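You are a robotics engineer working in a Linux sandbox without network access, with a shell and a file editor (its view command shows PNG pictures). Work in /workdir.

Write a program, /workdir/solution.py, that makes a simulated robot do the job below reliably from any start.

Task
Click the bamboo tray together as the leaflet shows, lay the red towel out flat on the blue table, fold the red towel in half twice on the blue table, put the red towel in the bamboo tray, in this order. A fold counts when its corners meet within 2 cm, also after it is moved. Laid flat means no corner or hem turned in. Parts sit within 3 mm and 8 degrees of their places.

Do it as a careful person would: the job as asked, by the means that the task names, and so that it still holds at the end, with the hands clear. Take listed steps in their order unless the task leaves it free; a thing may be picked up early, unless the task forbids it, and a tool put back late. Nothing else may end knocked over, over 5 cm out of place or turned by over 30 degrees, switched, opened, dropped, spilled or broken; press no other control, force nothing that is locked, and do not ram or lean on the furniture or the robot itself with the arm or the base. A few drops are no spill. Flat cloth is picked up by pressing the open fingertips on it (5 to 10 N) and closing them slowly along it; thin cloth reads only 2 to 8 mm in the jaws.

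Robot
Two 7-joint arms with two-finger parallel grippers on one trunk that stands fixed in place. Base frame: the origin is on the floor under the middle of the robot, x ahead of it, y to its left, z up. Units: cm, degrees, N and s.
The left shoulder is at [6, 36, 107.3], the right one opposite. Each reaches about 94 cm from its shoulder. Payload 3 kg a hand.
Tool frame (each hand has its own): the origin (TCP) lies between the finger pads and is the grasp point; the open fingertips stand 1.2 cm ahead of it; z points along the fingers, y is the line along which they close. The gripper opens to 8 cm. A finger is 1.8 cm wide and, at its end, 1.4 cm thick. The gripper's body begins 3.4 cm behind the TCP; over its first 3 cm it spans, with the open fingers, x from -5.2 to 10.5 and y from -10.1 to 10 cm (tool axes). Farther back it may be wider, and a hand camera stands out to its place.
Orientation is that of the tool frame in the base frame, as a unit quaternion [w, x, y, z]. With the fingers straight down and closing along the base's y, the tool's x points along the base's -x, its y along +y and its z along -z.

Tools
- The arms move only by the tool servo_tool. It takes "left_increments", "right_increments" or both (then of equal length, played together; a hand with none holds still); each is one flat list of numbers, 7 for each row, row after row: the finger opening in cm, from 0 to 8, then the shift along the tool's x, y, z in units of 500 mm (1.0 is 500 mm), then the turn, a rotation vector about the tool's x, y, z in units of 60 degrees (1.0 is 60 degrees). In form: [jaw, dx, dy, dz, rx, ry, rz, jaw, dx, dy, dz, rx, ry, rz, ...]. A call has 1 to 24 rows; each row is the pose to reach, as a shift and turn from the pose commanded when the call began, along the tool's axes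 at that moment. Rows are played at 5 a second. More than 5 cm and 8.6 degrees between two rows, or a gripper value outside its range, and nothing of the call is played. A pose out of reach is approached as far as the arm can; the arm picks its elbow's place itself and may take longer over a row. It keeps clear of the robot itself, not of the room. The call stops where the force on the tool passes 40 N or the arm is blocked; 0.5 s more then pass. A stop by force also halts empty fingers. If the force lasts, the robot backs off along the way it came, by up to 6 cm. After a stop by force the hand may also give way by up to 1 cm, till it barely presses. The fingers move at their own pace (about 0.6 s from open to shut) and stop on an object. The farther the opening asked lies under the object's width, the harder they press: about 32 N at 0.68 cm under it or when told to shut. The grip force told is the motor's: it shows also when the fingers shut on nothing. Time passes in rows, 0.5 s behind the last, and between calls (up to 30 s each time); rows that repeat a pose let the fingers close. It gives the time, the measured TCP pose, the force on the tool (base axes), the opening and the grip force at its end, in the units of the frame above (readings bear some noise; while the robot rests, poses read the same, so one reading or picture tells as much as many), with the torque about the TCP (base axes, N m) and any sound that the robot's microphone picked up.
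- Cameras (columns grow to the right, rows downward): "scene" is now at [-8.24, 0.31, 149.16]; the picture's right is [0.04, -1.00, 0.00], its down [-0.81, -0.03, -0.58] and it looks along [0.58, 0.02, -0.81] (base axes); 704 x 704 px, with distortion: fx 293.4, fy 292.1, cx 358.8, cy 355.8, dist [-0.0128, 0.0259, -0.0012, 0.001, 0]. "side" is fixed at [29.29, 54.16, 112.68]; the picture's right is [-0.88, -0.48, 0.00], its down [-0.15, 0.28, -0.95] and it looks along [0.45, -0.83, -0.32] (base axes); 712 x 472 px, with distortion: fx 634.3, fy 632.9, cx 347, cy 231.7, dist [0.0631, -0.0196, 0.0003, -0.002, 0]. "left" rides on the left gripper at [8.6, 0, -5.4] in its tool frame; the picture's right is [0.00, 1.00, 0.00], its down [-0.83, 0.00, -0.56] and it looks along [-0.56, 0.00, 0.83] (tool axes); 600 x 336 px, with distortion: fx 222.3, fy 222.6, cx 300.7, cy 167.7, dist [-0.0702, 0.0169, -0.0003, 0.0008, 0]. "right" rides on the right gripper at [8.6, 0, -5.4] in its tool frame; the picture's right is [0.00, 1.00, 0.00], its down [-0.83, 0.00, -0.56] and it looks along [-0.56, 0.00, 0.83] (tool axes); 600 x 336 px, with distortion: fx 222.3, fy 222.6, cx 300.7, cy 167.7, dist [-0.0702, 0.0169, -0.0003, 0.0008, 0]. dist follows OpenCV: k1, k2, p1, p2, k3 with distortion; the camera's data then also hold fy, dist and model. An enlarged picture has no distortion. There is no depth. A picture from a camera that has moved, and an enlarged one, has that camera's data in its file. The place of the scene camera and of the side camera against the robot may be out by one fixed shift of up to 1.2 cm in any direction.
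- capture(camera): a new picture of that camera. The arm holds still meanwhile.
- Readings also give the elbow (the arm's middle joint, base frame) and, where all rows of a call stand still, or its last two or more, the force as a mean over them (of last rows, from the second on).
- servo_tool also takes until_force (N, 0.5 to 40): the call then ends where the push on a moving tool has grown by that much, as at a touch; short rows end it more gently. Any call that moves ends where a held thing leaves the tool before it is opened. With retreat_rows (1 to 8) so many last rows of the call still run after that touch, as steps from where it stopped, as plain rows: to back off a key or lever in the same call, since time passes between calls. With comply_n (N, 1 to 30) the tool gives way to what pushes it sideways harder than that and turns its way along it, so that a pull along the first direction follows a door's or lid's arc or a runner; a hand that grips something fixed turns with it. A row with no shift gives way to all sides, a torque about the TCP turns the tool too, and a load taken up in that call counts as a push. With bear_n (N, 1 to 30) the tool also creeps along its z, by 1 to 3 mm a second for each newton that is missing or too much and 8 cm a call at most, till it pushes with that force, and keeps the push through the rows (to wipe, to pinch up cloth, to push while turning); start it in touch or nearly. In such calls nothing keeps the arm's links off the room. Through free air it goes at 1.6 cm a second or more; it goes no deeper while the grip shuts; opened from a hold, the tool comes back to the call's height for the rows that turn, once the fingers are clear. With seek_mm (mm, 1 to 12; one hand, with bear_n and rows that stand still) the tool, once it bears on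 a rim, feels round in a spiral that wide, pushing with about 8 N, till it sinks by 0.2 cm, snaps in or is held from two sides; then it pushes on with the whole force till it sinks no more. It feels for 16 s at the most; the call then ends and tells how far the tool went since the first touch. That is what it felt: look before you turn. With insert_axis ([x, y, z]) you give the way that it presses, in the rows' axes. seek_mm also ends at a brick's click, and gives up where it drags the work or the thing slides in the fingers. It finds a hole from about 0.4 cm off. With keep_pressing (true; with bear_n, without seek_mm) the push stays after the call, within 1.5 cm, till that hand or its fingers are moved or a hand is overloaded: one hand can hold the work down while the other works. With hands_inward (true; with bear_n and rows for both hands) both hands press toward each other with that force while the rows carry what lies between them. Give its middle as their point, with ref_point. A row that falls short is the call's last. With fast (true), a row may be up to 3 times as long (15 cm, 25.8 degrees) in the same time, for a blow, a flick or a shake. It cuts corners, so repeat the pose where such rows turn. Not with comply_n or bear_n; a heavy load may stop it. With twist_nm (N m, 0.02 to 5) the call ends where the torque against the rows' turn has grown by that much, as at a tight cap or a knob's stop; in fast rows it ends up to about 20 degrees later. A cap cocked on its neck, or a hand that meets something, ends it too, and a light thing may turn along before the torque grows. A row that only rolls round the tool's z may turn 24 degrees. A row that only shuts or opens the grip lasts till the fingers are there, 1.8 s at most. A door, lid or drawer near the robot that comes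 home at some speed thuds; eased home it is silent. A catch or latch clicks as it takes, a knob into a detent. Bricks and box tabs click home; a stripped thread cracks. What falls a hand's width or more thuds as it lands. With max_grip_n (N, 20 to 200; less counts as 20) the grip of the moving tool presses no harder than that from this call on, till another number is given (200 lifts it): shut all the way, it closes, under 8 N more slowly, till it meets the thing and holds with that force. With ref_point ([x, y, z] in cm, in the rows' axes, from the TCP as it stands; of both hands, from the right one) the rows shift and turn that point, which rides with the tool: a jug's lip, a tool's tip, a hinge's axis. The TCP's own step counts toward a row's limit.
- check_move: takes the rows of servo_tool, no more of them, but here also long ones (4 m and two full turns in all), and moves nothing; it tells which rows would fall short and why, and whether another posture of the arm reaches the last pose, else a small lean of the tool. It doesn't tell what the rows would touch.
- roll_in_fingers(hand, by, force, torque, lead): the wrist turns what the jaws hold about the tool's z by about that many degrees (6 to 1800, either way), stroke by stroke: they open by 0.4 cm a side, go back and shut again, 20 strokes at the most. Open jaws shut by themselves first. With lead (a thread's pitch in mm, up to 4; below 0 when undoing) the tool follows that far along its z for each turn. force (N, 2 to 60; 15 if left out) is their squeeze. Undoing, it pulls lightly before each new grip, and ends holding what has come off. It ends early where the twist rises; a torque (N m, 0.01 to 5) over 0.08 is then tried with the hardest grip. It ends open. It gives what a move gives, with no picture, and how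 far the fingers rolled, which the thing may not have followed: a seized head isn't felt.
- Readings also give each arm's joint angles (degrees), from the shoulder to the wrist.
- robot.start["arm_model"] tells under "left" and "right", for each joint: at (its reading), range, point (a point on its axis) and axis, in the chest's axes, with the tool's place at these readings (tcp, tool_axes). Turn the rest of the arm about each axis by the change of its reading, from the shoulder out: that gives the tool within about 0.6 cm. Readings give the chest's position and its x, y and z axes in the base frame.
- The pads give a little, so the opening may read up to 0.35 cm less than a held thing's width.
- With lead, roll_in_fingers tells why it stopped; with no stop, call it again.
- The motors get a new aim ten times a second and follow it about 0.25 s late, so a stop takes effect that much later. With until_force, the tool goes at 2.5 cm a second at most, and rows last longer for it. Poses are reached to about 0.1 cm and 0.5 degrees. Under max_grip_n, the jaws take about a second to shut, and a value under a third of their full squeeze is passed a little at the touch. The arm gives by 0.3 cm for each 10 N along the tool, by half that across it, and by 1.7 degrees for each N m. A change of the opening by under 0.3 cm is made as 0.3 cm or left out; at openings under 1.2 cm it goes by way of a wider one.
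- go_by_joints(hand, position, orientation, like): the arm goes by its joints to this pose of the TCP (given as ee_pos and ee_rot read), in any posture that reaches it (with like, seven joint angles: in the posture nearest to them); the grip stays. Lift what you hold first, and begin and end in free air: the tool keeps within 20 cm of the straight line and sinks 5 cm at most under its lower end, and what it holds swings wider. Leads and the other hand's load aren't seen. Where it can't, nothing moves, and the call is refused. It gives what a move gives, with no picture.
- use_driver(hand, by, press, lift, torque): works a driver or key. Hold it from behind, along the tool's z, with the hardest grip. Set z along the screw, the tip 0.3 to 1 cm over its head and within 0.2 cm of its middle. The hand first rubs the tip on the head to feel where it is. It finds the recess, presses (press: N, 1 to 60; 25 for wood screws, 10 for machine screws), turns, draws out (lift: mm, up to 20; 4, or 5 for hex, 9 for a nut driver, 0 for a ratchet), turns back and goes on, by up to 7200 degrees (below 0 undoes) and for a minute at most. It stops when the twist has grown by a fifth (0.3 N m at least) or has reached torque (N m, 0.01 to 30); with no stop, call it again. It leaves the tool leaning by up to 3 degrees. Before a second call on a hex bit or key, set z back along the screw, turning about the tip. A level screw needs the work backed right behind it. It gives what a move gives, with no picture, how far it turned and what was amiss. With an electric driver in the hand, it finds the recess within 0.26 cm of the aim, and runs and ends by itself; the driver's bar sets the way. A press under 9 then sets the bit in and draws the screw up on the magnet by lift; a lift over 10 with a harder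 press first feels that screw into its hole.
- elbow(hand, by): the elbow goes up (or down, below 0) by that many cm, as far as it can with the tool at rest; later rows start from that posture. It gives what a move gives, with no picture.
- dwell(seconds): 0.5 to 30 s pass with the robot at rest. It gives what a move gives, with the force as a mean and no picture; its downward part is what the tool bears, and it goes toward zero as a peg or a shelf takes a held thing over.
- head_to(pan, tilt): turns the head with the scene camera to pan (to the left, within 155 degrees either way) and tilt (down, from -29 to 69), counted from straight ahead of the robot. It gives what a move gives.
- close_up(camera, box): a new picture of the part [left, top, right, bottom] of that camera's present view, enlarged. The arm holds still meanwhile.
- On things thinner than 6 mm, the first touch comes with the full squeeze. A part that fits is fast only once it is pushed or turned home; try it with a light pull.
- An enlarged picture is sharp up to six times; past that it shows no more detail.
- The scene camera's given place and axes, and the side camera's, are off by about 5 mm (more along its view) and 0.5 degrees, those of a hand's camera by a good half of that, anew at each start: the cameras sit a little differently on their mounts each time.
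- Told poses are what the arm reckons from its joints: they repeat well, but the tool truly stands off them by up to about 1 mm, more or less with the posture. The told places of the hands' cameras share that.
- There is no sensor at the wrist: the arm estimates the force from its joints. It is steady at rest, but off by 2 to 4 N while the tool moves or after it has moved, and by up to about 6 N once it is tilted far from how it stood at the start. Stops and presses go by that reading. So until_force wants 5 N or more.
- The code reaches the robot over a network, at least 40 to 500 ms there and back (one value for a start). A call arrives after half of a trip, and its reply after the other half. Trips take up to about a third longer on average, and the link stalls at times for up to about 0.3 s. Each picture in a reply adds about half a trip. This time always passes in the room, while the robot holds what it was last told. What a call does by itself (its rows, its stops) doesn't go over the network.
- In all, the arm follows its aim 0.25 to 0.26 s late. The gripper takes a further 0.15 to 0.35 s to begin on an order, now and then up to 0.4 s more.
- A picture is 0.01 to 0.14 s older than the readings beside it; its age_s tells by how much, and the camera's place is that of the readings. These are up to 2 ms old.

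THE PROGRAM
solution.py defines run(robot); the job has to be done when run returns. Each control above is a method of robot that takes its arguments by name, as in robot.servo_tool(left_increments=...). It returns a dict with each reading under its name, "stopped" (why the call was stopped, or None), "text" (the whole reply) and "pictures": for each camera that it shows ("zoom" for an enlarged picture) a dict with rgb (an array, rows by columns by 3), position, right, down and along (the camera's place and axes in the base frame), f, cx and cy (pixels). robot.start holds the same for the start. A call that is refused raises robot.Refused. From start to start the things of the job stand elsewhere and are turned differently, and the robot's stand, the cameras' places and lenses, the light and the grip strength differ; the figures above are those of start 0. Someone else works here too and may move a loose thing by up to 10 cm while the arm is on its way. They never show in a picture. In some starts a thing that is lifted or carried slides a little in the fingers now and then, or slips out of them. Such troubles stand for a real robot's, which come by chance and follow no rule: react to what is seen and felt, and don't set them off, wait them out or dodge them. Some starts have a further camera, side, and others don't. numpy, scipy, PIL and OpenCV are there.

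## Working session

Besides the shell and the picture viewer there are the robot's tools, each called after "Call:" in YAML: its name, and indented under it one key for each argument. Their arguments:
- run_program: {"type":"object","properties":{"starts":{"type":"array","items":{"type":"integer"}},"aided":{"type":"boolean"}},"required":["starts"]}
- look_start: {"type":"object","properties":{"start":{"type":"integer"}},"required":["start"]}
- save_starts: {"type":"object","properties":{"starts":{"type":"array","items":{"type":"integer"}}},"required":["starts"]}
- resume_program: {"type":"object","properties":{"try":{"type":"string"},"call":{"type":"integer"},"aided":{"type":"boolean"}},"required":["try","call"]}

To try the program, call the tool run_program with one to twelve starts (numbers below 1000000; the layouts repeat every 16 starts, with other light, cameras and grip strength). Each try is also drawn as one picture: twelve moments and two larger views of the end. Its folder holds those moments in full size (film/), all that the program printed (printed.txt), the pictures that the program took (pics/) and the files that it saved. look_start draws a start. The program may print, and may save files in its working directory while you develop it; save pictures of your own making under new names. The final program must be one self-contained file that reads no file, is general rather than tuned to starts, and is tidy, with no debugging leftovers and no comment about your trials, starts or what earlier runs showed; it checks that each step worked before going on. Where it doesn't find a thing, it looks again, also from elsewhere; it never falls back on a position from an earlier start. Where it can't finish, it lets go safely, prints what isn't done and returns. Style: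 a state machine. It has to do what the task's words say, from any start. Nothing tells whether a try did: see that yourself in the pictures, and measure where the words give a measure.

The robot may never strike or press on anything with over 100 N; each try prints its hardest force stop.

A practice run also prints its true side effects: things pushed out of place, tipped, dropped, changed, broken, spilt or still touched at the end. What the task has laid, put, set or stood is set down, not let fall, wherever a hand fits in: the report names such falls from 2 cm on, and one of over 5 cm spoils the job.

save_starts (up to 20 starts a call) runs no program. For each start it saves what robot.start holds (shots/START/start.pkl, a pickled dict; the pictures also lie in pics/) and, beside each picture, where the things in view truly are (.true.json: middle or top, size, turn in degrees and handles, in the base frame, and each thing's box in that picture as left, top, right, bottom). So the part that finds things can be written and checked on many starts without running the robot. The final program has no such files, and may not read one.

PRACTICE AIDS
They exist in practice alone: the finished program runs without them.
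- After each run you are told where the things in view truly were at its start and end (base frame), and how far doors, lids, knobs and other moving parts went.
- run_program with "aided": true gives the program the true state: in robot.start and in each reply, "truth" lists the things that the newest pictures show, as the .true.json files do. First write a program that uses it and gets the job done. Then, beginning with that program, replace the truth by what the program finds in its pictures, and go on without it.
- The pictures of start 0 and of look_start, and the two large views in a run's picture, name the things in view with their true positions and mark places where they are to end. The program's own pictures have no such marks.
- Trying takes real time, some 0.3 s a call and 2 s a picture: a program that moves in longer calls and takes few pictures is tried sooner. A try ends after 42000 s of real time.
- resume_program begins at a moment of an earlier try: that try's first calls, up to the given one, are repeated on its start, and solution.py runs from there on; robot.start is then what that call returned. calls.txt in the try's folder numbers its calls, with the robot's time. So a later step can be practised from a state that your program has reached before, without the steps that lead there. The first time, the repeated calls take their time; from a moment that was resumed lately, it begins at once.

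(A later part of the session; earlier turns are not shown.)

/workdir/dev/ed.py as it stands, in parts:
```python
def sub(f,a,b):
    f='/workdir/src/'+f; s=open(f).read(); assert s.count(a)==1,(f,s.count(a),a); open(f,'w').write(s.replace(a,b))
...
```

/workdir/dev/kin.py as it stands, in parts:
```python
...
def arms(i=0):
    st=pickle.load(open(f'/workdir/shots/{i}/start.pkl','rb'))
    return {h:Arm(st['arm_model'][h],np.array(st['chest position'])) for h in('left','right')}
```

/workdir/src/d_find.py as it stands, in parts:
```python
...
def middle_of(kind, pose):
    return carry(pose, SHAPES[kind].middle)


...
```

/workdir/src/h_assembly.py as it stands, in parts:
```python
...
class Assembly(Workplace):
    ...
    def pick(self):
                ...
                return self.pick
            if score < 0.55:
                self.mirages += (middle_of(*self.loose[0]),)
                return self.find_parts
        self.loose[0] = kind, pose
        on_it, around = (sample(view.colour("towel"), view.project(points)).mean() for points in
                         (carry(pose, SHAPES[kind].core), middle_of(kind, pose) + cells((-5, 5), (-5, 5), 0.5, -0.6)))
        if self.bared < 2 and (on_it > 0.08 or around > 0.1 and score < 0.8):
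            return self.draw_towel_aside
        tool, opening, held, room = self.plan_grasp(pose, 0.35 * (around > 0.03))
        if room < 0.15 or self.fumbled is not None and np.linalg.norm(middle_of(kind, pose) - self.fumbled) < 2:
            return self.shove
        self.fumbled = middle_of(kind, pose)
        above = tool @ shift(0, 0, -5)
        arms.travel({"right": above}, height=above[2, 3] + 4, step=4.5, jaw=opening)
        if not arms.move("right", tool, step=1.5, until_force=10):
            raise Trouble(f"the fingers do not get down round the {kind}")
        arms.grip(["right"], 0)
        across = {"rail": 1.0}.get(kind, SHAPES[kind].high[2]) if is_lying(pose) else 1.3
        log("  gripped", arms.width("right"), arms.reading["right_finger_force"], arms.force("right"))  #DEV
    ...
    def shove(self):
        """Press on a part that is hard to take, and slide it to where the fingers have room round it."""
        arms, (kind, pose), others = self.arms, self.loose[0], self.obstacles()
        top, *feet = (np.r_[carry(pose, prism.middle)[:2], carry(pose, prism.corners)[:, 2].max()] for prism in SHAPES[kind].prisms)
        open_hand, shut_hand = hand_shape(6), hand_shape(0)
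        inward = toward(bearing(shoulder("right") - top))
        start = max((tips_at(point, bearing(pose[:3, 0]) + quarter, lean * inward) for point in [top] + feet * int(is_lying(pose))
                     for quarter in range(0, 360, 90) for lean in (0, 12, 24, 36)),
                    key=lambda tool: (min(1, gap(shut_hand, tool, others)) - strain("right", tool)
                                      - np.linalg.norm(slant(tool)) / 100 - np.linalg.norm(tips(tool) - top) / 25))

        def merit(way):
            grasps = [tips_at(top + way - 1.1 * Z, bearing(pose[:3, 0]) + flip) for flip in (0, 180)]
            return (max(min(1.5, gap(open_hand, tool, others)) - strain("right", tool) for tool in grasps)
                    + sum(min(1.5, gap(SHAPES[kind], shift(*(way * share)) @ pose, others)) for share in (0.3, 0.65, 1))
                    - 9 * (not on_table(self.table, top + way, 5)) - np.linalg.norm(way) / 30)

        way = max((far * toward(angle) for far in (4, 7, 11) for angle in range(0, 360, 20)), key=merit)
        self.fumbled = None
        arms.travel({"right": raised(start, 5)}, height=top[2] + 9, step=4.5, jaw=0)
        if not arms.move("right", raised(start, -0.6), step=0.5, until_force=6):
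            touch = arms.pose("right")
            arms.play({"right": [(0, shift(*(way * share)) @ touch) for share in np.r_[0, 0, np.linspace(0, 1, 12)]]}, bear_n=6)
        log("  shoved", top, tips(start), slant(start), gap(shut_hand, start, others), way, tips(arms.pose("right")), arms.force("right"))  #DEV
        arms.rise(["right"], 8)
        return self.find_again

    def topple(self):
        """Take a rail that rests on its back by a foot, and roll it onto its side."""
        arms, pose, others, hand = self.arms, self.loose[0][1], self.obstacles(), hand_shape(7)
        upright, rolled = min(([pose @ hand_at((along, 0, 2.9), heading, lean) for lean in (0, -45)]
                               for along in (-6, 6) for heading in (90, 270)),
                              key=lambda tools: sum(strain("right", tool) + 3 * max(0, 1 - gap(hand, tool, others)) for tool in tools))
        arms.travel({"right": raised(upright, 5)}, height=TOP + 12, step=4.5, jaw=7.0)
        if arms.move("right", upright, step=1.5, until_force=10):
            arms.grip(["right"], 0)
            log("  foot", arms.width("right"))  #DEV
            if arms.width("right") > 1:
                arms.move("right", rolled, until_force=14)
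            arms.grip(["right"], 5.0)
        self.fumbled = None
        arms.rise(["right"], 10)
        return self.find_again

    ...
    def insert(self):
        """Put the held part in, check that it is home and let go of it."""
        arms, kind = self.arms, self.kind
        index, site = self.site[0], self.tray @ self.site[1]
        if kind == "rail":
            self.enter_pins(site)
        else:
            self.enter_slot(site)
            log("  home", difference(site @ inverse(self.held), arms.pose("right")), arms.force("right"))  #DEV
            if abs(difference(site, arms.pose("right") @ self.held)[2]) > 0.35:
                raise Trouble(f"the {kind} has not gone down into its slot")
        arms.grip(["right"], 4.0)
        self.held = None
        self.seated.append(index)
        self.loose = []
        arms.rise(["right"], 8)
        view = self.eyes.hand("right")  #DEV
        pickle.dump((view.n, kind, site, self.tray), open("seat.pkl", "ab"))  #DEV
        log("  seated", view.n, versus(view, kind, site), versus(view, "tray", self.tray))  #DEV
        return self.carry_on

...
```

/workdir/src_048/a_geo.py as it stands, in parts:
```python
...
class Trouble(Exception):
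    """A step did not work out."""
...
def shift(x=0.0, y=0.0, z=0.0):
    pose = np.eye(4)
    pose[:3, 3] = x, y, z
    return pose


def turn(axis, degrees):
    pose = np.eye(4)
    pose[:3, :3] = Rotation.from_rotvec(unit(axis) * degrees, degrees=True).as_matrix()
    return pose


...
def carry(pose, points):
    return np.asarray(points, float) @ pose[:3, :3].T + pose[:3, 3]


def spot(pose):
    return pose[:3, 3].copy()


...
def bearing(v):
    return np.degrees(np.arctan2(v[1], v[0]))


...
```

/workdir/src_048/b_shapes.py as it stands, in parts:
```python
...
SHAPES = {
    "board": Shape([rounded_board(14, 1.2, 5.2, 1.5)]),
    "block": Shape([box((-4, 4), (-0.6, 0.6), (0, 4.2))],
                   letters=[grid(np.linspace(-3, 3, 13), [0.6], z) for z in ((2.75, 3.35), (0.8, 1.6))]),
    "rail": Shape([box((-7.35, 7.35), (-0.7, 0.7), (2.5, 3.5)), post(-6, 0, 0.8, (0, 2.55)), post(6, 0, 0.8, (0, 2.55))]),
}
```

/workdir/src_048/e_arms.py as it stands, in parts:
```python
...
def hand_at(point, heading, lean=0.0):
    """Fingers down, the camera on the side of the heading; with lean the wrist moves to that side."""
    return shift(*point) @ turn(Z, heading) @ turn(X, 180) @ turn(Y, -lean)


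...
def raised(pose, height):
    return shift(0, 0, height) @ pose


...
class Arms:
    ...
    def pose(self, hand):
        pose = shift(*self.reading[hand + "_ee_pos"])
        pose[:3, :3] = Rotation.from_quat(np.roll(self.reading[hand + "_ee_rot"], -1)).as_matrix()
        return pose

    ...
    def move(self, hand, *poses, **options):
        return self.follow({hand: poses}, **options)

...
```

```bash
cd /workdir; diff src_048/h_assembly.py src/h_assembly.py; diff src_048/d_find.py src/d_find.py; cat src/b_shapes.py; cat src/z_job.py
```

```text
5,7d4
< ON_ITS_BACK = shift(0, 0, 3.5) @ turn(X, 180)        # turns a standing rail over, and back again
< 
< 
18c15
<     mirages = ()                # places where a close look showed no part after all
---
>     mirages = ()                # places where a close look or the fingers found no part after all
39c36
<             pose, score = find_part(view, kind, *where, self.tray, known)
---
>             pose, score = find_part(view, kind, *where, self.tray, known, self.mirages * (kind == self.kind))
44,46c41,42
<                 doubt = 0.25 * sum(np.linalg.norm(middle_of(kind, pose) - point) < 3 for point in self.mirages)
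<                 doubt += 1 - view.shows(view.project(carry(pose, SHAPES[kind].points))).mean()
<                 found.append((score * (red < 0.12 + 0.08 * self.bared) - doubt, kind, pose))
---
>                 cut_off = 1 - view.shows(view.project(carry(pose, SHAPES[kind].points))).mean()
>                 found.append((score * (red < 0.12 + 0.08 * self.bared) - cut_off, kind, pose))
54c50,51
<         found = [find_part(view, kind, point, floor, lambda p: region(p) & (np.linalg.norm(p - point, axis=-1) < 20), tray, known)
---
>         found = [find_part(view, kind, point, floor, lambda p: region(p) & (np.linalg.norm(p - point, axis=-1) < 20),
>                            tray, known, self.mirages)
158d154
<         colour = part_colour(view, kind, spot(pose), self.tray)
160c156
<                              cells((-2, 2.1), (-2, 2.1), 0.25), colour, 0.25, 2, hidden)
---
>                              cells((-2, 2.1), (-2, 2.1), 0.25), part_colour(view, kind, spot(pose), self.tray), 0.25, 2, hidden)
162,169d157
<         if score < SURE and kind == "rail":
<             back = shift(*middle_of(kind, pose)[:2], TOP) @ turn(Z, bearing(pose[:3, 0])) @ ON_ITS_BACK
<             back, merit = search(view, SHAPES[kind], [slid(back, (0, 0, yaw)) for yaw in range(-9, 10, 3)],
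<                                  cells((-5, 5.1), (-5, 5.1), 0.3), colour, 0.3, 2, hidden)
<             log("  on its back", merit, versus(view, kind, back))  #DEV
<             if merit > max(0.9, score + 0.15):
<                 self.loose[0] = kind, back @ ON_ITS_BACK
<                 return self.topple
44,45c44,45
< def resting(kind, lying, yaw, floor=TOP):
<     """The pose of a part whose middle is over the base origin, standing or lying on its side."""
---
> def resting(kind, roll, yaw, floor):
>     """The pose of a part whose middle is over the base origin: standing, or rolled onto its side or its back."""
47,48c47,48
<     height = shape.high[1] if lying else shape.middle[2]
<     return shift(0, 0, floor + height) @ turn(Z, yaw) @ turn(X, (94 if kind == "rail" else 90) * lying) @ shift(*-shape.middle)
---
>     height = {0: shape.middle[2], 180: shape.high[2] - shape.middle[2]}.get(roll, shape.high[1])
>     return shift(0, 0, floor + height) @ turn(Z, yaw) @ turn(X, roll) @ shift(*-shape.middle)
88,89c88,92
< def find_part(view, kind, middle, floor, region, tray, others):
<     """The likeliest pose of a kind of part in a region of a floor, and its score; others are known things."""
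---
> def find_part(view, kind, middle, floor, region, tray, others, mirages):
>     """The likeliest pose of a kind of part in a region of a floor, and its score.
> 
>     others are known things; mirages are places where the part seemed to be, but was not.
>     """
99,100c102,103
<     for lying in (False, True):
<         poses = [resting(kind, lying, yaw, floor) for yaw in range(0, 360 if lying else 180, 5)]
---
>     for roll in (0, 94, 180) if kind == "rail" else (0, 90):
>         poses = [resting(kind, roll, yaw, floor) for yaw in range(0, 360 if roll % 180 else 180, 5)]
104c107,109
<                 found.append(search(view, SHAPES[kind], poses, patch * [1, 1, 0], colour, 0.45, 3, (), unexplained))
---
>                 pose, score = search(view, SHAPES[kind], poses, patch * [1, 1, 0], colour, 0.45, 3, (), unexplained)
>                 doubt = 0.25 * sum(np.linalg.norm(middle_of(kind, pose) - point) < 4 for point in mirages)
>                 found.append((pose, score - doubt - 0.05 * (roll == 180)))


# ---------------------------------------------------------------- shapes

class Prism:
    """A convex ring of points, drawn out along a vector."""

    def __init__(self, ring, along):
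        self.ring, self.along = np.array(ring, float), np.array(along, float)
        self.corners = np.r_[self.ring, self.ring + self.along]
        self.middle = self.corners.mean(0)
        sides = np.cross(np.roll(self.ring, -1, 0) - self.ring, self.along)
        sides *= np.sign(np.sum(sides * (self.ring - self.middle), 1))[:, None]
        self.normals = np.array([unit(n) for n in (*sides, -self.along, self.along)])
        self.offsets = np.sum(self.normals * [*self.ring, self.ring[0], self.ring[0] + self.along], 1)

    def edges(self):
        """Both ends of each edge and the normals of its two faces."""
        for k, a in enumerate(self.ring):
            b = self.ring[(k + 1) % len(self.ring)]
            yield a, b, self.normals[k], self.normals[-2]
            yield a + self.along, b + self.along, self.normals[k], self.normals[-1]
            yield b, b + self.along, self.normals[k], self.normals[(k + 1) % len(self.ring)]

    def distance(self, points):
        return (points @ self.normals.T - self.offsets).max(-1)

    def hides(self, points, eye):
        depth = points @ self.normals.T - self.offsets + 0.01
        rate = (eye - points) @ self.normals.T
        with np.errstate(divide="ignore", invalid="ignore"):
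            cross = -depth / rate
        enter = np.where(rate < 0, cross, 0).max(1)
        leave = np.where(rate >= 0, cross, 1).min(1)
        return enter < leave


def box(x, y, z):
    return Prism([(x[0], y[0], z[0]), (x[1], y[0], z[0]), (x[1], y[1], z[0]), (x[0], y[1], z[0])],
                 (0, 0, z[1] - z[0]))


def post(x, y, radius, z, sides=18):
    return Prism([(x, y, z[0]) + radius * toward(a) for a in range(0, 360, 360 // sides)], (0, 0, z[1] - z[0]))


class Shape:
    """A solid of prisms with points along its edges.

    marks are further outlines on its top; letters are points on its print and on the blank face below it.
    """

    def __init__(self, prisms, marks=(), letters=None, pitch=0.35):
        self.prisms, self.letters = prisms, letters
        edges = [edge for prism in prisms for edge in prism.edges()]
        edges += [(a, b, Z, Z) for mark in marks for a, b in zip(mark.ring, np.roll(mark.ring, -1, 0))]
        samples = []
        for a, b, one, other in edges:
            count = max(1, round(np.linalg.norm(b - a) / pitch))
            samples += [(a + (b - a) * (k + 0.5) / count, unit(b - a), one, other) for k in range(count)]
        self.points, self.tangents, self.one, self.other = np.array(samples).transpose(1, 0, 2)
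        bend = np.sum(self.one * self.other, 1)
        self.sharp = (bend < 0.5) | (bend > 0.9999)
        self.low, self.high = self.points.min(0), self.points.max(0)
        self.middle = (prisms[0].corners.min(0) + prisms[0].corners.max(0)) / 2
        self.core = np.concatenate([(self.points[mine][::3] + prism.middle) / 2 for prism in prisms
                                    for mine in [prism.distance(self.points) < 0.01]])

    def distance(self, points):
        return np.min([prism.distance(points) for prism in self.prisms], 0)

    def seen_from(self, eye):
        """Indices of the edge points that show, and their weights: outline counts more than creases."""
        one = np.sum((eye - self.points) * self.one, 1) > 0
        other = np.sum((eye - self.points) * self.other, 1) > 0
        weight = (one != other) + 0.4 * (one & other & self.sharp)
        shown = np.flatnonzero(weight)
        for prism in self.prisms if len(self.prisms) > 1 else ():
            shown = shown[~prism.hides(self.points[shown], eye)]
        return shown, weight[shown]


def rounded_board(length, thickness, height, radius):
    arc = [(length / 2 - radius, height - radius) + radius * toward(a)[:2] for a in np.linspace(0, 90, 6)]
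    half = [(length / 2, 0), *arc]
    ring = half + [(-x, z) for x, z in reversed(half)]
    return Prism([(x, -thickness / 2, z) for x, z in ring], (0, thickness, 0))


# Each thing has x along its length, z up as it is to stand, and its origin under its middle.
TABLE = Shape([box((0, TABLE_SIZE[0]), (-TABLE_SIZE[1] / 2, TABLE_SIZE[1] / 2), (-0.01, 0))], pitch=2)
ROOM_WALL = Shape([box((-40, TABLE_SIZE[0]), (-120, -TABLE_SIZE[1] / 2 - 12), (0, 80))], pitch=20)     # in the table's frame
TRAY_BODY = box((-16.4, 16.4), (-12.4, 12.4), (0, RIM))
TRAY_HOLLOWS = [box((-14.4, 14.4), (-11, 11), (RIM, 3)), box((14.75, 16.05), (-7.05, 7.05), (RIM, 3)),
                box((-16.05, -14.75), (-4.05, 4.05), (RIM, 3))]
TRAY = Shape([TRAY_BODY], TRAY_HOLLOWS, pitch=0.6)
TRAY_WITH_PINS = Shape([TRAY_BODY] + [post(x, y, 0.3, (RIM, RIM + 1), 8) for x in (6, -6) for y in (11.7, -11.7)],
                       TRAY_HOLLOWS)
TRAY_WALLS = Shape([box((x - 1, x + 1), (-12.4, 12.4), (0, RIM)) for x in (15.4, -15.4)]
                   + [box((-16.4, 16.4), (y - 0.7, y + 0.7), (0, RIM)) for y in (11.7, -11.7)]
                   + TRAY_WITH_PINS.prisms[1:], pitch=0.6)
BEHIND_LEAFLET = Shape([Prism([(0, -21, 0), (15.1, -21, 26.4), (20, -21, 26.4), (20, -21, 0)], 42 * Y)], pitch=1.0)
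LEAFLET = Shape([Prism([(0, -21, 0.2), (15.1, -21, 26.4), (15.4, -21, 26.2), (0.3, -21, 0)], 42 * Y)], pitch=1.5)
SHAPES = {
    "board": Shape([rounded_board(14, 1.2, 5.2, 1.5)]),
    "block": Shape([box((-4, 4), (-0.6, 0.6), (0, 4.2))],
                   letters=[grid(np.linspace(-3, 3, 13), [0.6], z) for z in ((2.75, 3.35), (0.8, 1.6))]),
    "rail": Shape([box((-7.35, 7.35), (-0.7, 0.7), (2.5, 3.5)), post(-6, 0, 0.8, (0, 2.55)), post(6, 0, 0.8, (0, 2.55))]),
}


# ---------------------------------------------------------------- the job

ATTEMPTS = 12                   # how often one step is tried


class Job(Assembly, Laundry):
    """The state machine: each state is a method that gives the next state, or None at the end."""

    calibrated = False

    def carry_on(self):
        """Go on with the first step that is not done yet."""
        if not self.calibrated:
            return self.look_round
        if len(self.seated) < len(SITES):
            return self.find_parts
        return self.check_stowed if self.laid_in else self.clear_table

    def recover(self):
        """Put down what the hands hold and take them out of the way."""
        if len(self.seated) == len(SITES):
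            self.put_towel_down()
        else:
            self.put_part_down()
            if self.loose and self.loose[0][0] == self.kind and self.arms.pose("right")[2, 3] < TOP + 30:
                return self.find_again
        self.arms.park(jaw=8.0)
        return self.carry_on

    def give_up(self):
        """Say what is left to do, and leave the work in a safe state."""
        steps = [f"click in the {kind}" for k, (kind, _) in enumerate(SITES) if k not in self.seated]
        steps += ["lay the towel flat", "fold it", "fold it again", "put it in the tray"][self.folds + bool(self.folds):]
        print("Not done: " + ", ".join(steps) + ".")
        try:
            self.recover()
            self.arms.park()
        except (Trouble, self.arms.robot.Refused) as trouble:
            print(f"The hands could not be taken clear: {trouble}")

    def work(self):
        state, visits = self.carry_on, collections.Counter()
        while state:
            key = state.__name__, len(self.seated), self.folds
            visits[key] += state not in (self.carry_on, self.judge_towel, self.smooth)
            if state not in (self.carry_on, self.judge_towel): log("==", *key)  #DEV
            if V.over(self): return  #DEV
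            if visits[key] > ATTEMPTS:
                return self.give_up()
            try:
                state = state()
            except (Trouble, self.arms.robot.Refused) as trouble:
                print(f"{state.__name__}: {trouble}")
                log("TROUBLE", trouble)  #DEV
                state = self.recover


def run(robot):
    Job(robot).work()
```

```bash
cd /workdir/dev; cat > e48.py <<'EOF'
from ed import *
f='h_assembly.py'
sub(f,'''            return self.draw_towel_aside
        tool, opening, held, room = self.plan_grasp''','''            return self.draw_towel_aside
        if pose[2, 2] < -0.7:
            return self.topple
        tool, opening, held, room = self.plan_grasp''')
sub(f,'''                return self.topple
            raise Trouble(f"the {kind} is not squarely in the fingers")''','''                return self.topple
            if width < 0.6:
                self.mirages += (self.fumbled,)
            raise Trouble(f"the {kind} is not squarely in the fingers")''')
sub(f,'''        if not arms.move("right", raised(start, -0.6), step=0.5, until_force=6):
            touch = arms.pose("right")
''','''        if arms.move("right", raised(start, -0.6), step=0.5, until_force=6):
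            self.mirages += (middle_of(kind, pose),)
        else:
            touch = arms.pose("right")
''')
sub(f,'''        upright, rolled = min(([pose @ hand_at((along, 0, 2.9), heading, lean) for lean in (0, -45)]
''','''        floor = shift(*spot(pose)[:2], carry(pose, SHAPES["rail"].points)[:, 2].min()) @ turn(Z, bearing(pose[:3, 0]))
        upright, rolled = min(([floor @ hand_at((along, 0, 2.9), heading, lean) for lean in (0, -45)]
''')
EOF
cat ed.py; python3 e48.py; grep -n "SURE =" ../src/*.py; grep -n "mirages" ../src/*.py; timeout 550 python3 dry.py q | tail -20
```

```text
def sub(f,a,b):
    f='/workdir/src/'+f; s=open(f).read(); assert s.count(a)==1,(f,s.count(a),a); open(f,'w').write(s.replace(a,b))
def between(f,a,b,new):
    f='/workdir/src/'+f; s=open(f).read(); i=s.index(a); j=s.index(b,i+1) if b else len(s); open(f,'w').write(s[:i]+new+s[j:])
../src/g_place.py:10:SURE = 1.0                      # score of a thing that is seen well
../src/d_find.py:88:def find_part(view, kind, middle, floor, region, tray, others, mirages):
../src/d_find.py:91:    others are known things; mirages are places where the part seemed to be, but was not.
../src/d_find.py:108:                doubt = 0.25 * sum(np.linalg.norm(middle_of(kind, pose) - point) < 4 for point in mirages)
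../src/h_assembly.py:15:    mirages = ()                # places where a close look or the fingers found no part after all
../src/h_assembly.py:36:            pose, score = find_part(view, kind, *where, self.tray, known, self.mirages * (kind == self.kind))
../src/h_assembly.py:51:                           tray, known, self.mirages)
../src/h_assembly.py:164:                self.mirages += (middle_of(*self.loose[0]),)
../src/h_assembly.py:190:                self.mirages += (self.fumbled,)
../src/h_assembly.py:218:            self.mirages += (middle_of(kind, pose),)
   BODY fold left 0.3 [80.45 -0.29 76.06]
== draw_to_edge 133
== fold_again 146
== draw_to_edge 182
== stow 195
195 {('lay_out', 'left'): (np.float64(3.6), array([ 79., -13.,  76.]), 146), ('judge_towel', 'left'): (np.float64(3.1), array([ 79., -13.,  96.]), 146), ('smooth', 'right'): (np.float64(1.0), array([ 65., -14.,  90.]), -109), ('judge_towel', 'right'): (np.float64(0.9), array([ 65., -15.,  96.]), -108), ('fold', 'right'): (np.float64(0.8), array([ 50.,  34., 102.]), -58), ('fold', 'left'): (np.float64(1.1), array([80., -4., 78.]), -28), ('fold_again', 'left'): (np.float64(0.9), array([43., 22., 87.]), 70)}
##### 30.3 -5 long B
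== spread 0
== draw_to_edge 36
== lay_out 50
== smooth 83
== fold 95
   BODY fold left 0.3 [65.45 -9.24 76.06]
   BODY fold left 0.3 [ 65.45 -11.24  76.06]
   BODY fold left 0.3 [ 65.45 -11.24  76.06]
== draw_to_edge 122
== fold_again 134
== draw_to_edge 170
== stow 182
182 {('lay_out', 'left'): (np.float64(6.0), array([28., 25., 79.]), 63), ('lay_out', 'right'): (np.float64(3.7), array([ 28., -21.,  79.]), 55), ('judge_towel', 'left'): (np.float64(0.5), array([30., 26., 96.]), 67), ('fold_again', 'left'): (np.float64(0.7), array([28., 11., 87.]), 42)}
```

```bash
cd /workdir; cat src/a_geo.py src/e_arms.py src/f_eyes.py src/g_place.py
```

```text
"""Click the bamboo tray together, lay the towel flat, fold it twice and put it in the tray.

Lengths are in cm, angles in degrees; a pose is a 4 x 4 matrix in the base frame.
"""
import collections
import contextlib
import itertools
import re

import cv2
import numpy as np
from scipy.optimize import least_squares
from scipy.spatial.transform import Rotation

X, Y, Z = np.eye(3)
HANDS = ("left", "right")
SIDE = {"left": 1, "right": -1}
TOP = 74.0                      # height of the table top
TABLE_SIZE = (72.4, 130.4)       # its blue face
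RIM = 2.5                       # height of the tray's rim
FLOOR = 0.6                     # height of its floor and of its slots' floors
TIP = 1.2                       # the fingertips stand this far ahead of the TCP


class Trouble(Exception):
    """A step did not work out."""


class Slip(Trouble):
    """What a hand held has left its fingers."""


# ---------------------------------------------------------------- geometry

def unit(v):
    return np.asarray(v, float) / np.linalg.norm(v)


def shift(x=0.0, y=0.0, z=0.0):
    pose = np.eye(4)
    pose[:3, 3] = x, y, z
    return pose


def turn(axis, degrees):
    pose = np.eye(4)
    pose[:3, :3] = Rotation.from_rotvec(unit(axis) * degrees, degrees=True).as_matrix()
    return pose


def motion(six):
    """The pose for a shift and a rotation vector."""
    pose = shift(*six[:3])
    pose[:3, :3] = Rotation.from_rotvec(np.radians(six[3:])).as_matrix()
    return pose


def difference(a, b):
    """Shift and rotation vector that lead from pose a to pose b, in the axes of a."""
    step = inverse(a) @ b
    return np.r_[step[:3, 3], Rotation.from_matrix(step[:3, :3]).as_rotvec(degrees=True)]


def apart(a, b):
    """Distance and angle between two poses."""
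    return np.linalg.norm(difference(a, b).reshape(2, 3), axis=1)


def inverse(pose):
    return np.linalg.inv(pose)


def carry(pose, points):
    return np.asarray(points, float) @ pose[:3, :3].T + pose[:3, 3]


def spot(pose):
    return pose[:3, 3].copy()


def placed(pose, point):
    """The same orientation at another point."""
    return shift(*(np.asarray(point) - spot(pose))) @ pose


def bearing(v):
    return np.degrees(np.arctan2(v[1], v[0]))


def toward(degrees):
    return turn(Z, degrees)[:3, 0]


def wrap(degrees, middle=0.0, period=360.0):
    return (degrees - middle + period / 2) % period + middle - period / 2


def grid(*axes):
    return np.stack(np.meshgrid(*axes, indexing="ij"), -1).reshape(-1, len(axes))


# ---------------------------------------------------------------- arms

EASY_POSTURE = [-27, -42, 0, 155, 0, 67, -26]       # of a parked arm


def hand_at(point, heading, lean=0.0):
    """Fingers down, the camera on the side of the heading; with lean the wrist moves to that side."""
    return shift(*point) @ turn(Z, heading) @ turn(X, 180) @ turn(Y, -lean)


def tips_at(point, heading, lean=np.zeros(3)):
    """The fingertips at a point; lean is a level vector, in degrees, along which the wrist leans over."""
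    return motion(np.r_[point, np.cross(Z, lean)]) @ hand_at(TIP * Z, heading)


def tips(pose):
    return carry(pose, TIP * Z)


def raised(pose, height):
    return shift(0, 0, height) @ pose


def shoulder(hand):
    return np.array([6.0, 36.0 * SIDE[hand], 107.3])


def beyond_shoulder(hand, points):
    """From the shoulder to points, seen from above."""
    return (points - shoulder(hand)) * [1, 1, 0]


def slant(pose):
    """The rotation vector that tips a tool from straight down to its direction."""
    axis = np.cross(-Z, pose[:3, 2])
    return unit(axis + 1e-9 * X) * np.degrees(np.arccos(np.clip(-pose[2, 2], -1, 1)))


def winding(hand, pose):
    """How far the wrist is wound outward from the camera facing its shoulder; about -120 to 210 is in reach."""
    upright = motion(np.r_[0, 0, 0, -slant(pose)]) @ pose
    return wrap(-SIDE[hand] * (bearing(upright[:3, 0]) - bearing(shoulder(hand) - spot(pose))), 45)


def outreach(hand, pose):
    """From the shoulder to the wrist."""
    return carry(pose, -21 * Z) - shoulder(hand)


def strain(hand, pose):
    """Zero for a pose that the arm reaches with ease, about 1 at its limits."""
    stretch = np.linalg.norm(outreach(hand, pose))
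    return (max(0, stretch - 72, 31 - stretch) / 5) ** 2 + max(0, (abs(winding(hand, pose) - 45) - 120) / 35) ** 2


def reaching(hand, point):
    """How a wrist has to lean toward its shoulder for the fingertips to reach a point with ease."""
    way = unit((shoulder(hand) - point) * [1, 1, 0])
    return way * next((lean for lean in range(0, 70, 2)
                       if np.linalg.norm(outreach(hand, tips_at(point, 0, lean * way))) < 74), 70)


def fingers(opening):
    inner = opening / 2
    return [Prism([(-1.05, side * y, z) for y, z in ((inner, TIP), (inner + 1.4, TIP), (inner + 2.6, -3.4), (inner, -3.4))],
                  2.1 * X) for side in (1, -1)]


def touching(pose, opening):
    """A pose raised or lowered till its lowest fingertip just meets the table."""
    return raised(pose, TOP - carry(pose, grid((-0.9, 0.9), (-opening / 2 - 1.4, opening / 2 + 1.4), [TIP]))[:, 2].min())


def hand_shape(opening):
    return Shape([box((-5.2, 5.2), (-10.1, 10.1), (-10, -3.4)), box((5, 10.5), (-2.5, 2.5), (-10, -3.4)),
                  box((-5.5, 5.5), (-5.5, 5.5), (-28, -10)), *fingers(opening)], pitch=0.8)


def gap(shape, pose, others):
    """The least distance from a shape to other things (shape, pose); below zero where they overlap."""
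    least = np.inf
    for other, other_pose in others:
        between = inverse(other_pose) @ pose
        least = min(least, other.distance(carry(between, shape.points)).min(),
                    shape.distance(carry(inverse(between), other.points)).min())
    return least


class Arms:
    """Moves the hands through poses of the base frame."""

    def __init__(self, robot):
        self.robot, self.reading = robot, robot.start
        self.jaw = dict.fromkeys(HANDS, 8.0)
        self.clicks = 0             # how often something was heard to click home
        self.barred = []            # goals on the way to which a hand has met something

    def pose(self, hand):
        pose = shift(*self.reading[hand + "_ee_pos"])
        pose[:3, :3] = Rotation.from_quat(np.roll(self.reading[hand + "_ee_rot"], -1)).as_matrix()
        return pose

    def width(self, hand):
        return self.reading[hand + "_gripper_width"]

    def force(self, hand): return np.array(self.reading[hand + "_wrist_force"])  #DEV
    def increments(self, plan):
        return {hand + "_increments": [float(value) for jaw, pose in rows
                                       for value in (jaw, *difference(self.pose(hand), pose) / np.repeat([50, 60], 3))]
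                for hand, rows in plan.items()}

    def play(self, plan, **options):
        """One call of rows (opening, pose) for each hand in the plan; tells whether it ran to its end."""
        self.reading = self.robot.servo_tool(**self.increments(plan), **options)
        self.jaw.update({hand: rows[-1][0] for hand, rows in plan.items()})
        self.clicks += bool(re.search("heard:.*(snap|click)", self.reading["text"]))
        note(self, plan, options)  #DEV
        if "left the tool" in (self.reading["stopped"] or ""):
            raise Slip("what the hand held has slipped out of it")
        return not self.reading["stopped"]

    def follow(self, paths, step=4.5, jaw=None, rest=0, **options):
        """Lead hands through their lists of poses, all together; tells whether they arrived."""
        self.jaw.update({hand: jaw for hand in paths if jaw is not None})
        limits = np.array([step, 20.0 if step > 5 else 8.0])
        if step > 5:
            options["fast"] = True
        waypoints = list(zip(*paths.values()))
        while waypoints:
            now, rows = [self.pose(hand) for hand in paths], []
            for goals in waypoints:
                count = max(1, *(int(np.ceil((apart(a, b) / limits).max() - 0.05)) for a, b in zip(now, goals)))
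                rows += [[a @ motion(difference(a, b) * (k + 1) / count) for a, b in zip(now, goals)]
                         for k in range(count)]
                now = goals
            rows += rows[-1:] * rest if len(rows) + rest <= 24 else []
            rows, waypoints = rows[:24], rows[24:]
            plan = {hand: [(self.jaw[hand], row[k]) for row in rows] for k, hand in enumerate(paths)}
            if not self.play(plan, **options):
                return False
            slack = [6, 20] if waypoints else [0.8, 3]
            if any(np.any(apart(self.pose(hand), plan[hand][-1][1]) > slack) for hand in paths):
                return False
        return True

    def can_follow(self, paths):
        """Whether the robot reckons that the hands get through their poses; nothing moves."""
        plan = {hand: [(self.jaw[hand], pose) for pose in poses] for hand, poses in paths.items()}
        try:
            text = self.robot.check_move(**self.increments(plan))["text"]
            if "fall short" in text: log("    check", text[:330])  #DEV
            return "fall short" not in text
        except self.robot.Refused as refusal:
            log("    check refused", refusal)  #DEV
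            return False

    def move(self, hand, *poses, **options):
        return self.follow({hand: poses}, **options)

    def rise(self, hands, height, **options):
        return self.follow({hand: [raised(self.pose(hand), height)] for hand in hands}, **options)

    def grip(self, hands, opening, **options):
        self.play({hand: [(opening, self.pose(hand))] for hand in hands}, **options)

    def route(self, hand, goal, height):
        """Poses up to a height, across with the wrist unwinding the way it can, and down to the goal."""
        start = self.pose(hand)
        a, b = (np.r_[spot(pose)[:2], max(height, pose[2, 3]), slant(pose), winding(hand, pose)] for pose in (start, goal))
        poses = []
        for share in np.linspace(0, 1, 4):
            state = a + (b - a) * share
            heading = bearing(shoulder(hand) - state[:3]) - SIDE[hand] * state[6]
            poses.append(motion(state[:6]) @ hand_at((0, 0, 0), heading))
        return poses + [goal]

    def travel(self, goals, height=TOP + 16, step=9.0, jaw=None):
        """Bring hands to poses in free air, changing an arm's posture if it falls short; feel along a barred way."""
        wary = any(apart(goal, other)[0] < 10 for goal in goals.values() for other in self.barred)
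        pace = {"step": 2.5, "until_force": 15} if wary else {"step": step}
        arrived = self.follow({hand: self.route(hand, goal, height) for hand, goal in goals.items()}, jaw=jaw, rest=1, **pace)
        if not arrived and self.reading["stopped"]:
            self.barred += goals.values()
            raise Trouble("a hand was stopped on its way: " + self.reading["stopped"])
        for hand, goal in goals.items():
            if np.any(apart(self.pose(hand), goal) > [0.8, 3]) and not self.move(hand, goal):
                self.rise([hand], max(0, height + 6 - self.pose(hand)[2, 3]))
                self.repose(hand, raised(goal, max(0, height + 6 - goal[2, 3])))
                if not self.move(hand, goal):
                    raise Trouble(f"the {hand} hand does not reach its goal")

    def repose(self, hand, goal, like=None):
        """Go to a pose by the joints, which frees an arm from an awkward posture."""
        w_last = Rotation.from_matrix(goal[:3, :3]).as_quat()
        try:
            self.reading = self.robot.go_by_joints(hand=hand, position=spot(goal).tolist(),
                                                   orientation=np.roll(w_last, 1).tolist(), **({"like": like} if like else {}))
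            note(self, {}, "joints")  #DEV
        except self.robot.Refused as refusal:
            raise Trouble(f"the {hand} arm finds no posture: {refusal}")

    def reach_out(self, hand):
        """Swing an elbow forward over its shoulder; led round the outside, it could not follow the hand inward."""
        self.repose(hand, hand_at((68, 36 * SIDE[hand], 100), 180), [0, 17, 0, 106, 0, 57, 0])

    def park(self, hands=HANDS, jaw=None):
        """Take hands out to the sides, clear of the table and of the scene camera's view."""
        goals, step = {hand: hand_at((35, 50 * SIDE[hand], 108), 180) for hand in hands}, 9
        for hand, goal in goals.items():
            if abs(self.reading[hand + "_joint angles"][0]) > 100 and self.reading[hand + "_elbow"][2] < 120:
                log("  low elbow", hand, self.reading[hand + "_elbow"], self.reading[hand + "_joint angles"])  #DEV
                step = 3
                self.rise([hand], max(0, TOP + 20 - self.pose(hand)[2, 3]), step=step)
                with contextlib.suppress(Trouble):
                    self.repose(hand, goal, EASY_POSTURE)
        away = {hand: goal for hand, goal in goals.items() if np.any(apart(self.pose(hand), goal) > [1, 3])}
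        if away:
            self.travel(away, TOP + 22, step, jaw)
        for hand, goal in goals.items():
            twisted = np.abs(np.subtract(self.reading[hand + "_joint angles"], EASY_POSTURE)).max() > 60
            if twisted or SIDE[hand] * self.reading[hand + "_elbow"][1] < 27:
                self.repose(hand, goal, EASY_POSTURE)


# ---------------------------------------------------------------- cameras

class Eyes:
    """Takes pictures and keeps what is learnt about each camera: its mounting error and the table's tint."""

    def __init__(self, robot, arms):
        self.robot, self.arms = robot, arms
        self.error = {camera: np.zeros(6) for camera in ("scene", *HANDS)}
        self.tint, self.full = {}, dict(robot.start["pictures"])

    def aim_head(self, pan, tilt):
        self.robot.head_to(pan=pan, tilt=tilt)
        self.full["scene"] = self.robot.capture(camera="scene")["pictures"]["scene"]

    def take(self, camera, corners=None):
        height, width = self.full[camera]["rgb"].shape[:2]
        corners = np.clip([0, 0, width, height] if corners is None else corners, 0, [width, height] * 2)
        reply = self.robot.close_up(camera=camera, box=[int(value) for value in corners])
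        view = View(reply["pictures"]["zoom"], self.error[camera], self.tint.get(camera))
        self.tint[camera] = view.tint
        keep(self, camera, view, reply)  #DEV
        return view

    def scene(self, x, y):
        """The scene camera's view of a stretch of the table."""
        uv = View(self.full["scene"], self.error["scene"], np.zeros(2)).project(grid(x, y, (TOP, TOP + 6)))
        return self.take("scene", np.r_[uv.min(0), uv.max(0)])

    def hand(self, hand):
        self.arms.reading = self.robot.dwell(seconds=0.5)
        return self.take(hand, (70, 0, 530, 258))


def looking_at(point, distance, heading, lean):
    """The pose of a hand whose camera has a point in the middle of its picture."""
    pose = hand_at((0, 0, 0), heading, lean)
    return placed(pose, np.asarray(point) - carry(pose, np.array([8.6, 0, -5.4]) + distance * np.array([-0.37, 0, 0.93])))


# ---------------------------------------------------------------- the workplace

# The leaflet's steps: the part and where it sits in the tray's frame.
SITES = [("board", shift(15.4, 0, FLOOR) @ turn(Z, 90)),
         ("block", shift(-15.4, 0, FLOOR) @ turn(Z, 90)),
         ("rail", shift(0, 11.7, RIM)),
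         ("rail", shift(0, -11.7, RIM))]
SURE = 1.0                      # score of a thing that is seen well
HALF_TURN = turn(Z, 180)


class Workplace:
    """What is known of the table and the things on it, and the states that find them."""

    def __init__(self, robot):
        self.arms = Arms(robot)
        self.eyes = Eyes(robot, self.arms)
        self.table = self.leaflet = self.tray = None
        self.seated = []            # indices of the sites that are done
        self.loose = []             # (kind, pose) of the parts on the table, the next one first
        self.held = None            # pose of the held part in the frame of the right tool

    @property
    def front(self):
        return self.table[0, 3]

    def bare(self, points, margin):
        """Which points lie on the table, in front of the leaflet or beside it."""
        local = carry(inverse(self.leaflet), points)
        return on_table(self.table, points, margin) & ((local[..., 0] < -margin) | (np.abs(local[..., 1]) > 23 + margin))

    def seated_parts(self):
        return [(SHAPES[SITES[k][0]], self.tray @ SITES[k][1]) for k in self.seated]

    def surroundings(self, loose):
        return [(BEHIND_LEAFLET, self.leaflet), (ROOM_WALL, self.table)] + [(SHAPES[kind], pose) for kind, pose in loose]

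    def obstacles(self):
        """All that a hand must keep clear of, but for the next part."""
        return self.surroundings(self.loose[1:]) + [(TRAY_WALLS, self.tray)] + self.seated_parts()

    def own_hand(self):
        return Shape(fingers(self.arms.width("right")), pitch=2), self.arms.pose("right")

    def look_round(self):
        """Find the table, the leaflet and the tray with the scene camera."""
        self.arms.park(jaw=8.0)
        for pan, tilt in ((0, 42), (-12, 46), (8, 38)):
            self.eyes.aim_head(pan, tilt)
            view = self.eyes.scene((26, 118), (-84, 74))
            self.table, table_score = find_table(view)
            self.leaflet, _ = find_leaflet(view, self.table)
            self.tray, tray_score = find_tray(view, self.table)
            log("table", table_score, spot(self.table), "tray", tray_score)  #DEV
            if table_score > 0.5 and tray_score > SURE:
                return self.calibrate
        raise Trouble("the table and the tray are not in sight")

    def tray_in(self, view, hidden_by=()):
        """The tray's pose in a view, near its last one or as far off as someone may have moved it."""
        found = [search(view, TRAY, [self.tray @ turn(Z, yaw) for yaw in np.linspace(-1.5 * reach, 1.5 * reach, count)],
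                        cells((-reach, reach + 0.1), (-reach, reach + 0.1), step), view.colour("tray"), step, 1, hidden_by)
                 for reach, count, step in ((2, 5, 0.25), (12, 13, 0.6))]
        pose, score = max(found, key=lambda item: item[1])
        log("  tray in view", view.n, score, difference(self.tray, pose)[[0, 1, 5]], versus(view, "tray", pose))  #DEV
        if score < SURE:
            raise Trouble("the tray is not where it was")
        return pose

    def follow_tray(self):
        """Check with the scene camera whether the tray still stands where it did."""
        x, y, _ = spot(self.tray)
        pose = self.tray_in(self.eyes.scene((x - 30, x + 30), (y - 30, y + 30)), self.seated_parts())
        if np.any(apart(pose, self.tray) > [0.8, 2]):
            self.tray = pose

    def calibrate(self):
        """Learn the mounting errors of the right hand's camera and the scene camera from the tray."""
        views, middle = [], np.minimum(spot(self.tray), [66, 99, 99])
        for distance, heading, lean, aside in ((40, 180, -10, (0, 4)), (28, 100, -15, (0, 0)),
                                               (28, 260, 10, (0, 0)), (20, 320, 0, (-8, 0))):
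            self.arms.travel({"right": looking_at(middle + [*aside, RIM], distance, heading, lean)})
            views.append((self.eyes.hand("right"), [self.own_hand()]))
        self.tray = self.tray_in(*views[0])
        numbers, shares = fit(lambda n: [(view, view.told @ motion(n[:6]), TRAY, slid(self.tray, n[6:]), hidden)
                                         for view, hidden in views],
                              np.array([0.3, 0.3, 0.5, 0.35, 0.35, 0.35, 1, 1, 2]), (16, 10, 6, 4, 2.5, 1.5))
        log("calibrated", numbers[:6], np.array(shares), versus(views[0][0], "tray", slid(self.tray, numbers[6:])))  #DEV
        if min(shares) < 0.5:
            return self.look_round
        self.eyes.error["right"], self.tray = numbers[:6], slid(self.tray, numbers[6:])
        self.arms.park(["right"])
        view = self.eyes.scene((26, 118), (-84, 74))
        numbers, shares = fit(lambda n: [(view, view.told @ motion(n[:6]), shape, pose, ()) for shape, pose in
                                         ((TRAY, self.tray), (TABLE, slid(self.table, n[6:])))],
                              np.array([0.9, 0.9, 0.9, 0.5, 0.5, 0.5, 2, 2, 0.2]), (9, 6, 4, 2.5, 1.5))
        log("scene", numbers[:6], np.array(shares), spot(slid(self.table, numbers[6:])))  #DEV
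        if shares[0] < 0.5:
            return self.look_round
        self.eyes.error["scene"], self.table = numbers[:6], slid(self.table, numbers[6:])
        view.camera = view.told @ motion(numbers[:6])
        self.leaflet, _ = find_leaflet(view, self.table)
        self.calibrated = True
        return self.carry_on

    def way_is_clear(self, goal):
        way = np.r_[spot(goal)[:2] - spot(self.tray)[:2], wrap(bearing(goal[:3, 0]) - bearing(self.tray[:3, 0]))]
        others = self.surroundings(self.loose)
        least = min(1.5, gap(TRAY, self.tray, others) - 0.1)
        return all(gap(TRAY, slid(self.tray, way * share), others) > least for share in np.linspace(0.1, 1, 10))

    def slide_tray(self, goal):
        """Take the tray by a side (its rail, once that is on) and slide it to a pose."""
        arms = self.arms
        grips = [shift(*spot(SITES[k][1])) @ hand_at((0, 0, 3.0 if k in self.seated else -0.2), heading)
                 for k in (2, 3) for heading in (0, 180)]
        swing = wrap(bearing(goal[:3, 0]) - bearing(self.tray[:3, 0]))
        others = self.surroundings(self.loose)

        def cost(grip):
            wound = abs(winding("right", goal @ grip) - winding("right", self.tray @ grip) - swing) > 120
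            return 9 * wound + sum(strain("right", tray @ grip) + max(0, 1 - gap(hand_shape(4), tray @ grip, others))
                                   for tray in (self.tray, goal))

        grip = min(grips, key=cost)
        arms.travel({"right": raised(self.tray @ grip, 14)}, jaw=4.5)
        self.tray = self.tray_in(self.eyes.hand("right"), [self.own_hand(), *self.seated_parts()])
        arms.move("right", raised(self.tray @ grip, 3))
        if not arms.move("right", self.tray @ grip, step=1.5, until_force=10):
            raise Trouble("the hand does not get down to the tray")
        arms.grip(["right"], 0)
        if abs(arms.width("right") - 1.4) > 0.35:
            raise Trouble("the tray is not in the fingers")
        way = np.r_[spot(goal)[:2] - spot(self.tray)[:2], wrap(bearing(goal[:3, 0]) - bearing(self.tray[:3, 0]))]
        arms.move("right", *(slid(self.tray, way * share) @ grip for share in np.linspace(0.1, 1, 10)), step=2)
        self.tray = slid(self.tray, way)
        arms.grip(["right"], 4.5)
        arms.rise(["right"], 14)
        self.tray = self.tray_in(self.eyes.hand("right"), [self.own_hand(), *self.seated_parts()])
```

```bash
cd /workdir/dev; python3 - <<'EOF'
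from ed import *
sub('h_assembly.py','''        self.seated.append(index)
        self.loose = []
''','''        self.seated.append(index)
        self.loose, self.mirages = [], ()
''')
EOF
cat x2.py; echo ------; cat x4.py; echo -----; cat x1.py; cat build.py
```

```text
def run(robot):
    job=Job(robot); arms=job.arms
    try:
        job.look_round(); job.calibrate()
        job.seated=[0,1]; job.seated_parts=lambda:[]
        job.find_parts(); kind,pose=job.loose[0]
        arms.travel({'right':looking_at(spot(pose),25,180,22)}); pose,_=job.part_near(job.eyes.hand('right'),spot(pose))
        opts=[]
        for along in (6,-6):
            p=carry(pose,np.array([along,0,1.0])); p[2]=TOP+1.75; head=bearing(-pose[:3,2])
            a=hand_at(p,head,18); b=hand_at(p+1.2*Z,head,-52)
            opts.append((strain('right',a)+strain('right',b)-min(2,gap(hand_shape(4),a,job.obstacles()))-min(2,gap(hand_shape(4),b,job.obstacles())),a,b))
        c,a,b=min(opts,key=lambda o:o[0]); log('flip cost',c)
        arms.travel({'right':raised(a,6)},jaw=3.2); arms.move('right',a,step=1,until_force=10); arms.grip(['right'],0); log('post',arms.width('right'))
        b=hand_at(spot(a)+1.2*Z,bearing(-pose[:3,2]),-52)
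        arms.move('right',raised(a,2.5),raised(b,1)); arms.move('right',b,step=.5,until_force=10); arms.grip(['right'],5); arms.rise(['right'],10)
        state=job.find_parts; n=0
        while state not in (job.stand_up,job.align) and n<14:
            log('==',state.__name__); n+=1
            try: state=state()
            except Trouble as t: log('TROUBLE',t); state=job.recover
            if state==job.draw_tray_near: 
                job.loose=sorted(job.loose,key=lambda it:np.linalg.norm(spot(it[1])-spot(pose))); state=job.pick
        log('reached',state.__name__)
    except Exception as e: log(traceback.format_exc()[-700:])
------
class Probe(Job):
    dropped=(); count=None
    def align(self):
        if len(self.seated) not in self.dropped:
            self.dropped+=(len(self.seated),); self.count=int(self.rng.choice([1,2,2]))
        return Job.align(self)
    def clear_table(self):
        Job.clear_table(self); return None
def run(robot):
    import time
    t=time.time(); h=int(np.asarray(robot.start['pictures']['scene']['rgb'],np.int64).sum())
    V.cap=800; V.peeks=False; job=Probe(robot); job.rng=np.random.default_rng(h); arms=job.arms; travel=arms.travel
    def trap(goals,height=TOP+16,step=9.0,jaw=None):
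        if job.count is not None and job.held is not None:
            job.count-=1
            if job.count==0:
                job.count=None; goal=goals['right']
                if job.rng.random()<.5: 
                    route=arms.route('right',goal,height); k=int(job.rng.integers(2,5)); arms.follow({'right':route[:k]},step)
                    arms.play({'right':[(4.0,arms.pose('right')@motion(difference(arms.pose('right'),route[k])*min(1,2/(1e-6+apart(arms.pose('right'),route[k])[0]),5/(1e-6+apart(arms.pose('right'),route[k])[1]))))]})
                else:
                    travel(goals,height,step,jaw)
                    site=job.tray@job.site[1]@inverse(job.held); s=job.rng.random()
                    arms.move('right',arms.pose('right')@motion(s*difference(arms.pose('right'),raised(site,4.5)))); arms.grip(['right'],4.0)
                log('DROP',job.kind,tips(arms.pose('right')),carry(inverse(job.tray),tips(arms.pose('right'))))
                raise Slip('dropped')
        return travel(goals,height,step,jaw)
    arms.travel=trap
    try: job.work()
    except Exception as e: log(traceback.format_exc()[-700:])
    log('END real',time.time()-t,'cpu',time.process_time())
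-----
def run(robot):
    import time
    t=time.time(); h=int(np.asarray(robot.start['pictures']['scene']['rgb'],np.int64).sum())
    V.cap=800; V.peeks=False; log('variant',0)
    try: Job(robot).work()
    except Exception as e: log(traceback.format_exc()[-700:])
    log('END real',time.time()-t,'cpu',time.process_time())
"""build.py [final] [extra dev files...]"""
import sys,glob,re,ast,collections,builtins
a=sys.argv[1:]; src=''.join(open(f).read() for f in sorted(glob.glob('/workdir/src/[a-z]_*.py')))
def lint(src,final):
    tree=ast.parse(src); names=collections.Counter(); members=collections.defaultdict(list)
    for n in tree.body:
        if isinstance(n,(ast.FunctionDef,ast.ClassDef)): names[n.name]+=1
        if isinstance(n,ast.Assign):
            for t in n.targets:
                for m in ast.walk(t):
                    if isinstance(m,ast.Name): names[m.id]+=1
        if isinstance(n,ast.ClassDef) and n.name in('Workplace','Assembly','Laundry','Job'):
            for m in n.body:
                if isinstance(m,ast.FunctionDef): members[m.name].append(n.name)
                if isinstance(m,ast.Assign):
                    for t in m.targets:
                        for k in ast.walk(t):
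                            if isinstance(k,ast.Name): members[k.id].append(n.name)
    for k,v in names.items():
        if v>1: print('DUPLICATE',k)
    for k,v in members.items():
        if len(v)>1 and k!='__init__': print('DUPLICATE member',k,v)
    loads={m.id for m in ast.walk(tree) if isinstance(m,ast.Name) and isinstance(m.ctx,ast.Load)}
    attrs={m.attr for m in ast.walk(tree) if isinstance(m,ast.Attribute) and isinstance(m.ctx,ast.Load)}
    if final:
        print('unused',[k for k in names if k not in loads and k!='run'],[m.name for c in tree.body if isinstance(c,ast.ClassDef) for m in c.body if isinstance(m,ast.FunctionDef) and m.name not in attrs and m.name[0]!='_'],[k for k in members if k not in attrs and k[0]!='_'])
        bound={m.id for m in ast.walk(tree) if isinstance(m,ast.Name) and not isinstance(m.ctx,ast.Load)}|{m.arg for m in ast.walk(tree) if isinstance(m,ast.arg)}|{m.name for m in ast.walk(tree) if isinstance(m,(ast.FunctionDef,ast.ClassDef,ast.ExceptHandler))}|{(m.asname or m.name).split('.')[0] for m in ast.walk(tree) if isinstance(m,ast.alias)}
        print('unbound',sorted(loads-bound-set(dir(builtins))))
lint(src if a[:1]!=['final'] else ''.join(l for l in src.splitlines(True) if '#DEV' not in l),a[:1]==['final'])
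if a[:1]==['final']: src=''.join(l for l in src.splitlines(True) if '#DEV' not in l)
else: src+='\n'+''.join(open('/workdir/dev/'+f).read()+'\n' for f in ['devtools.py']+a)
compile(src,'solution.py','exec'); open('/workdir/solution.py','w').write(src)
```

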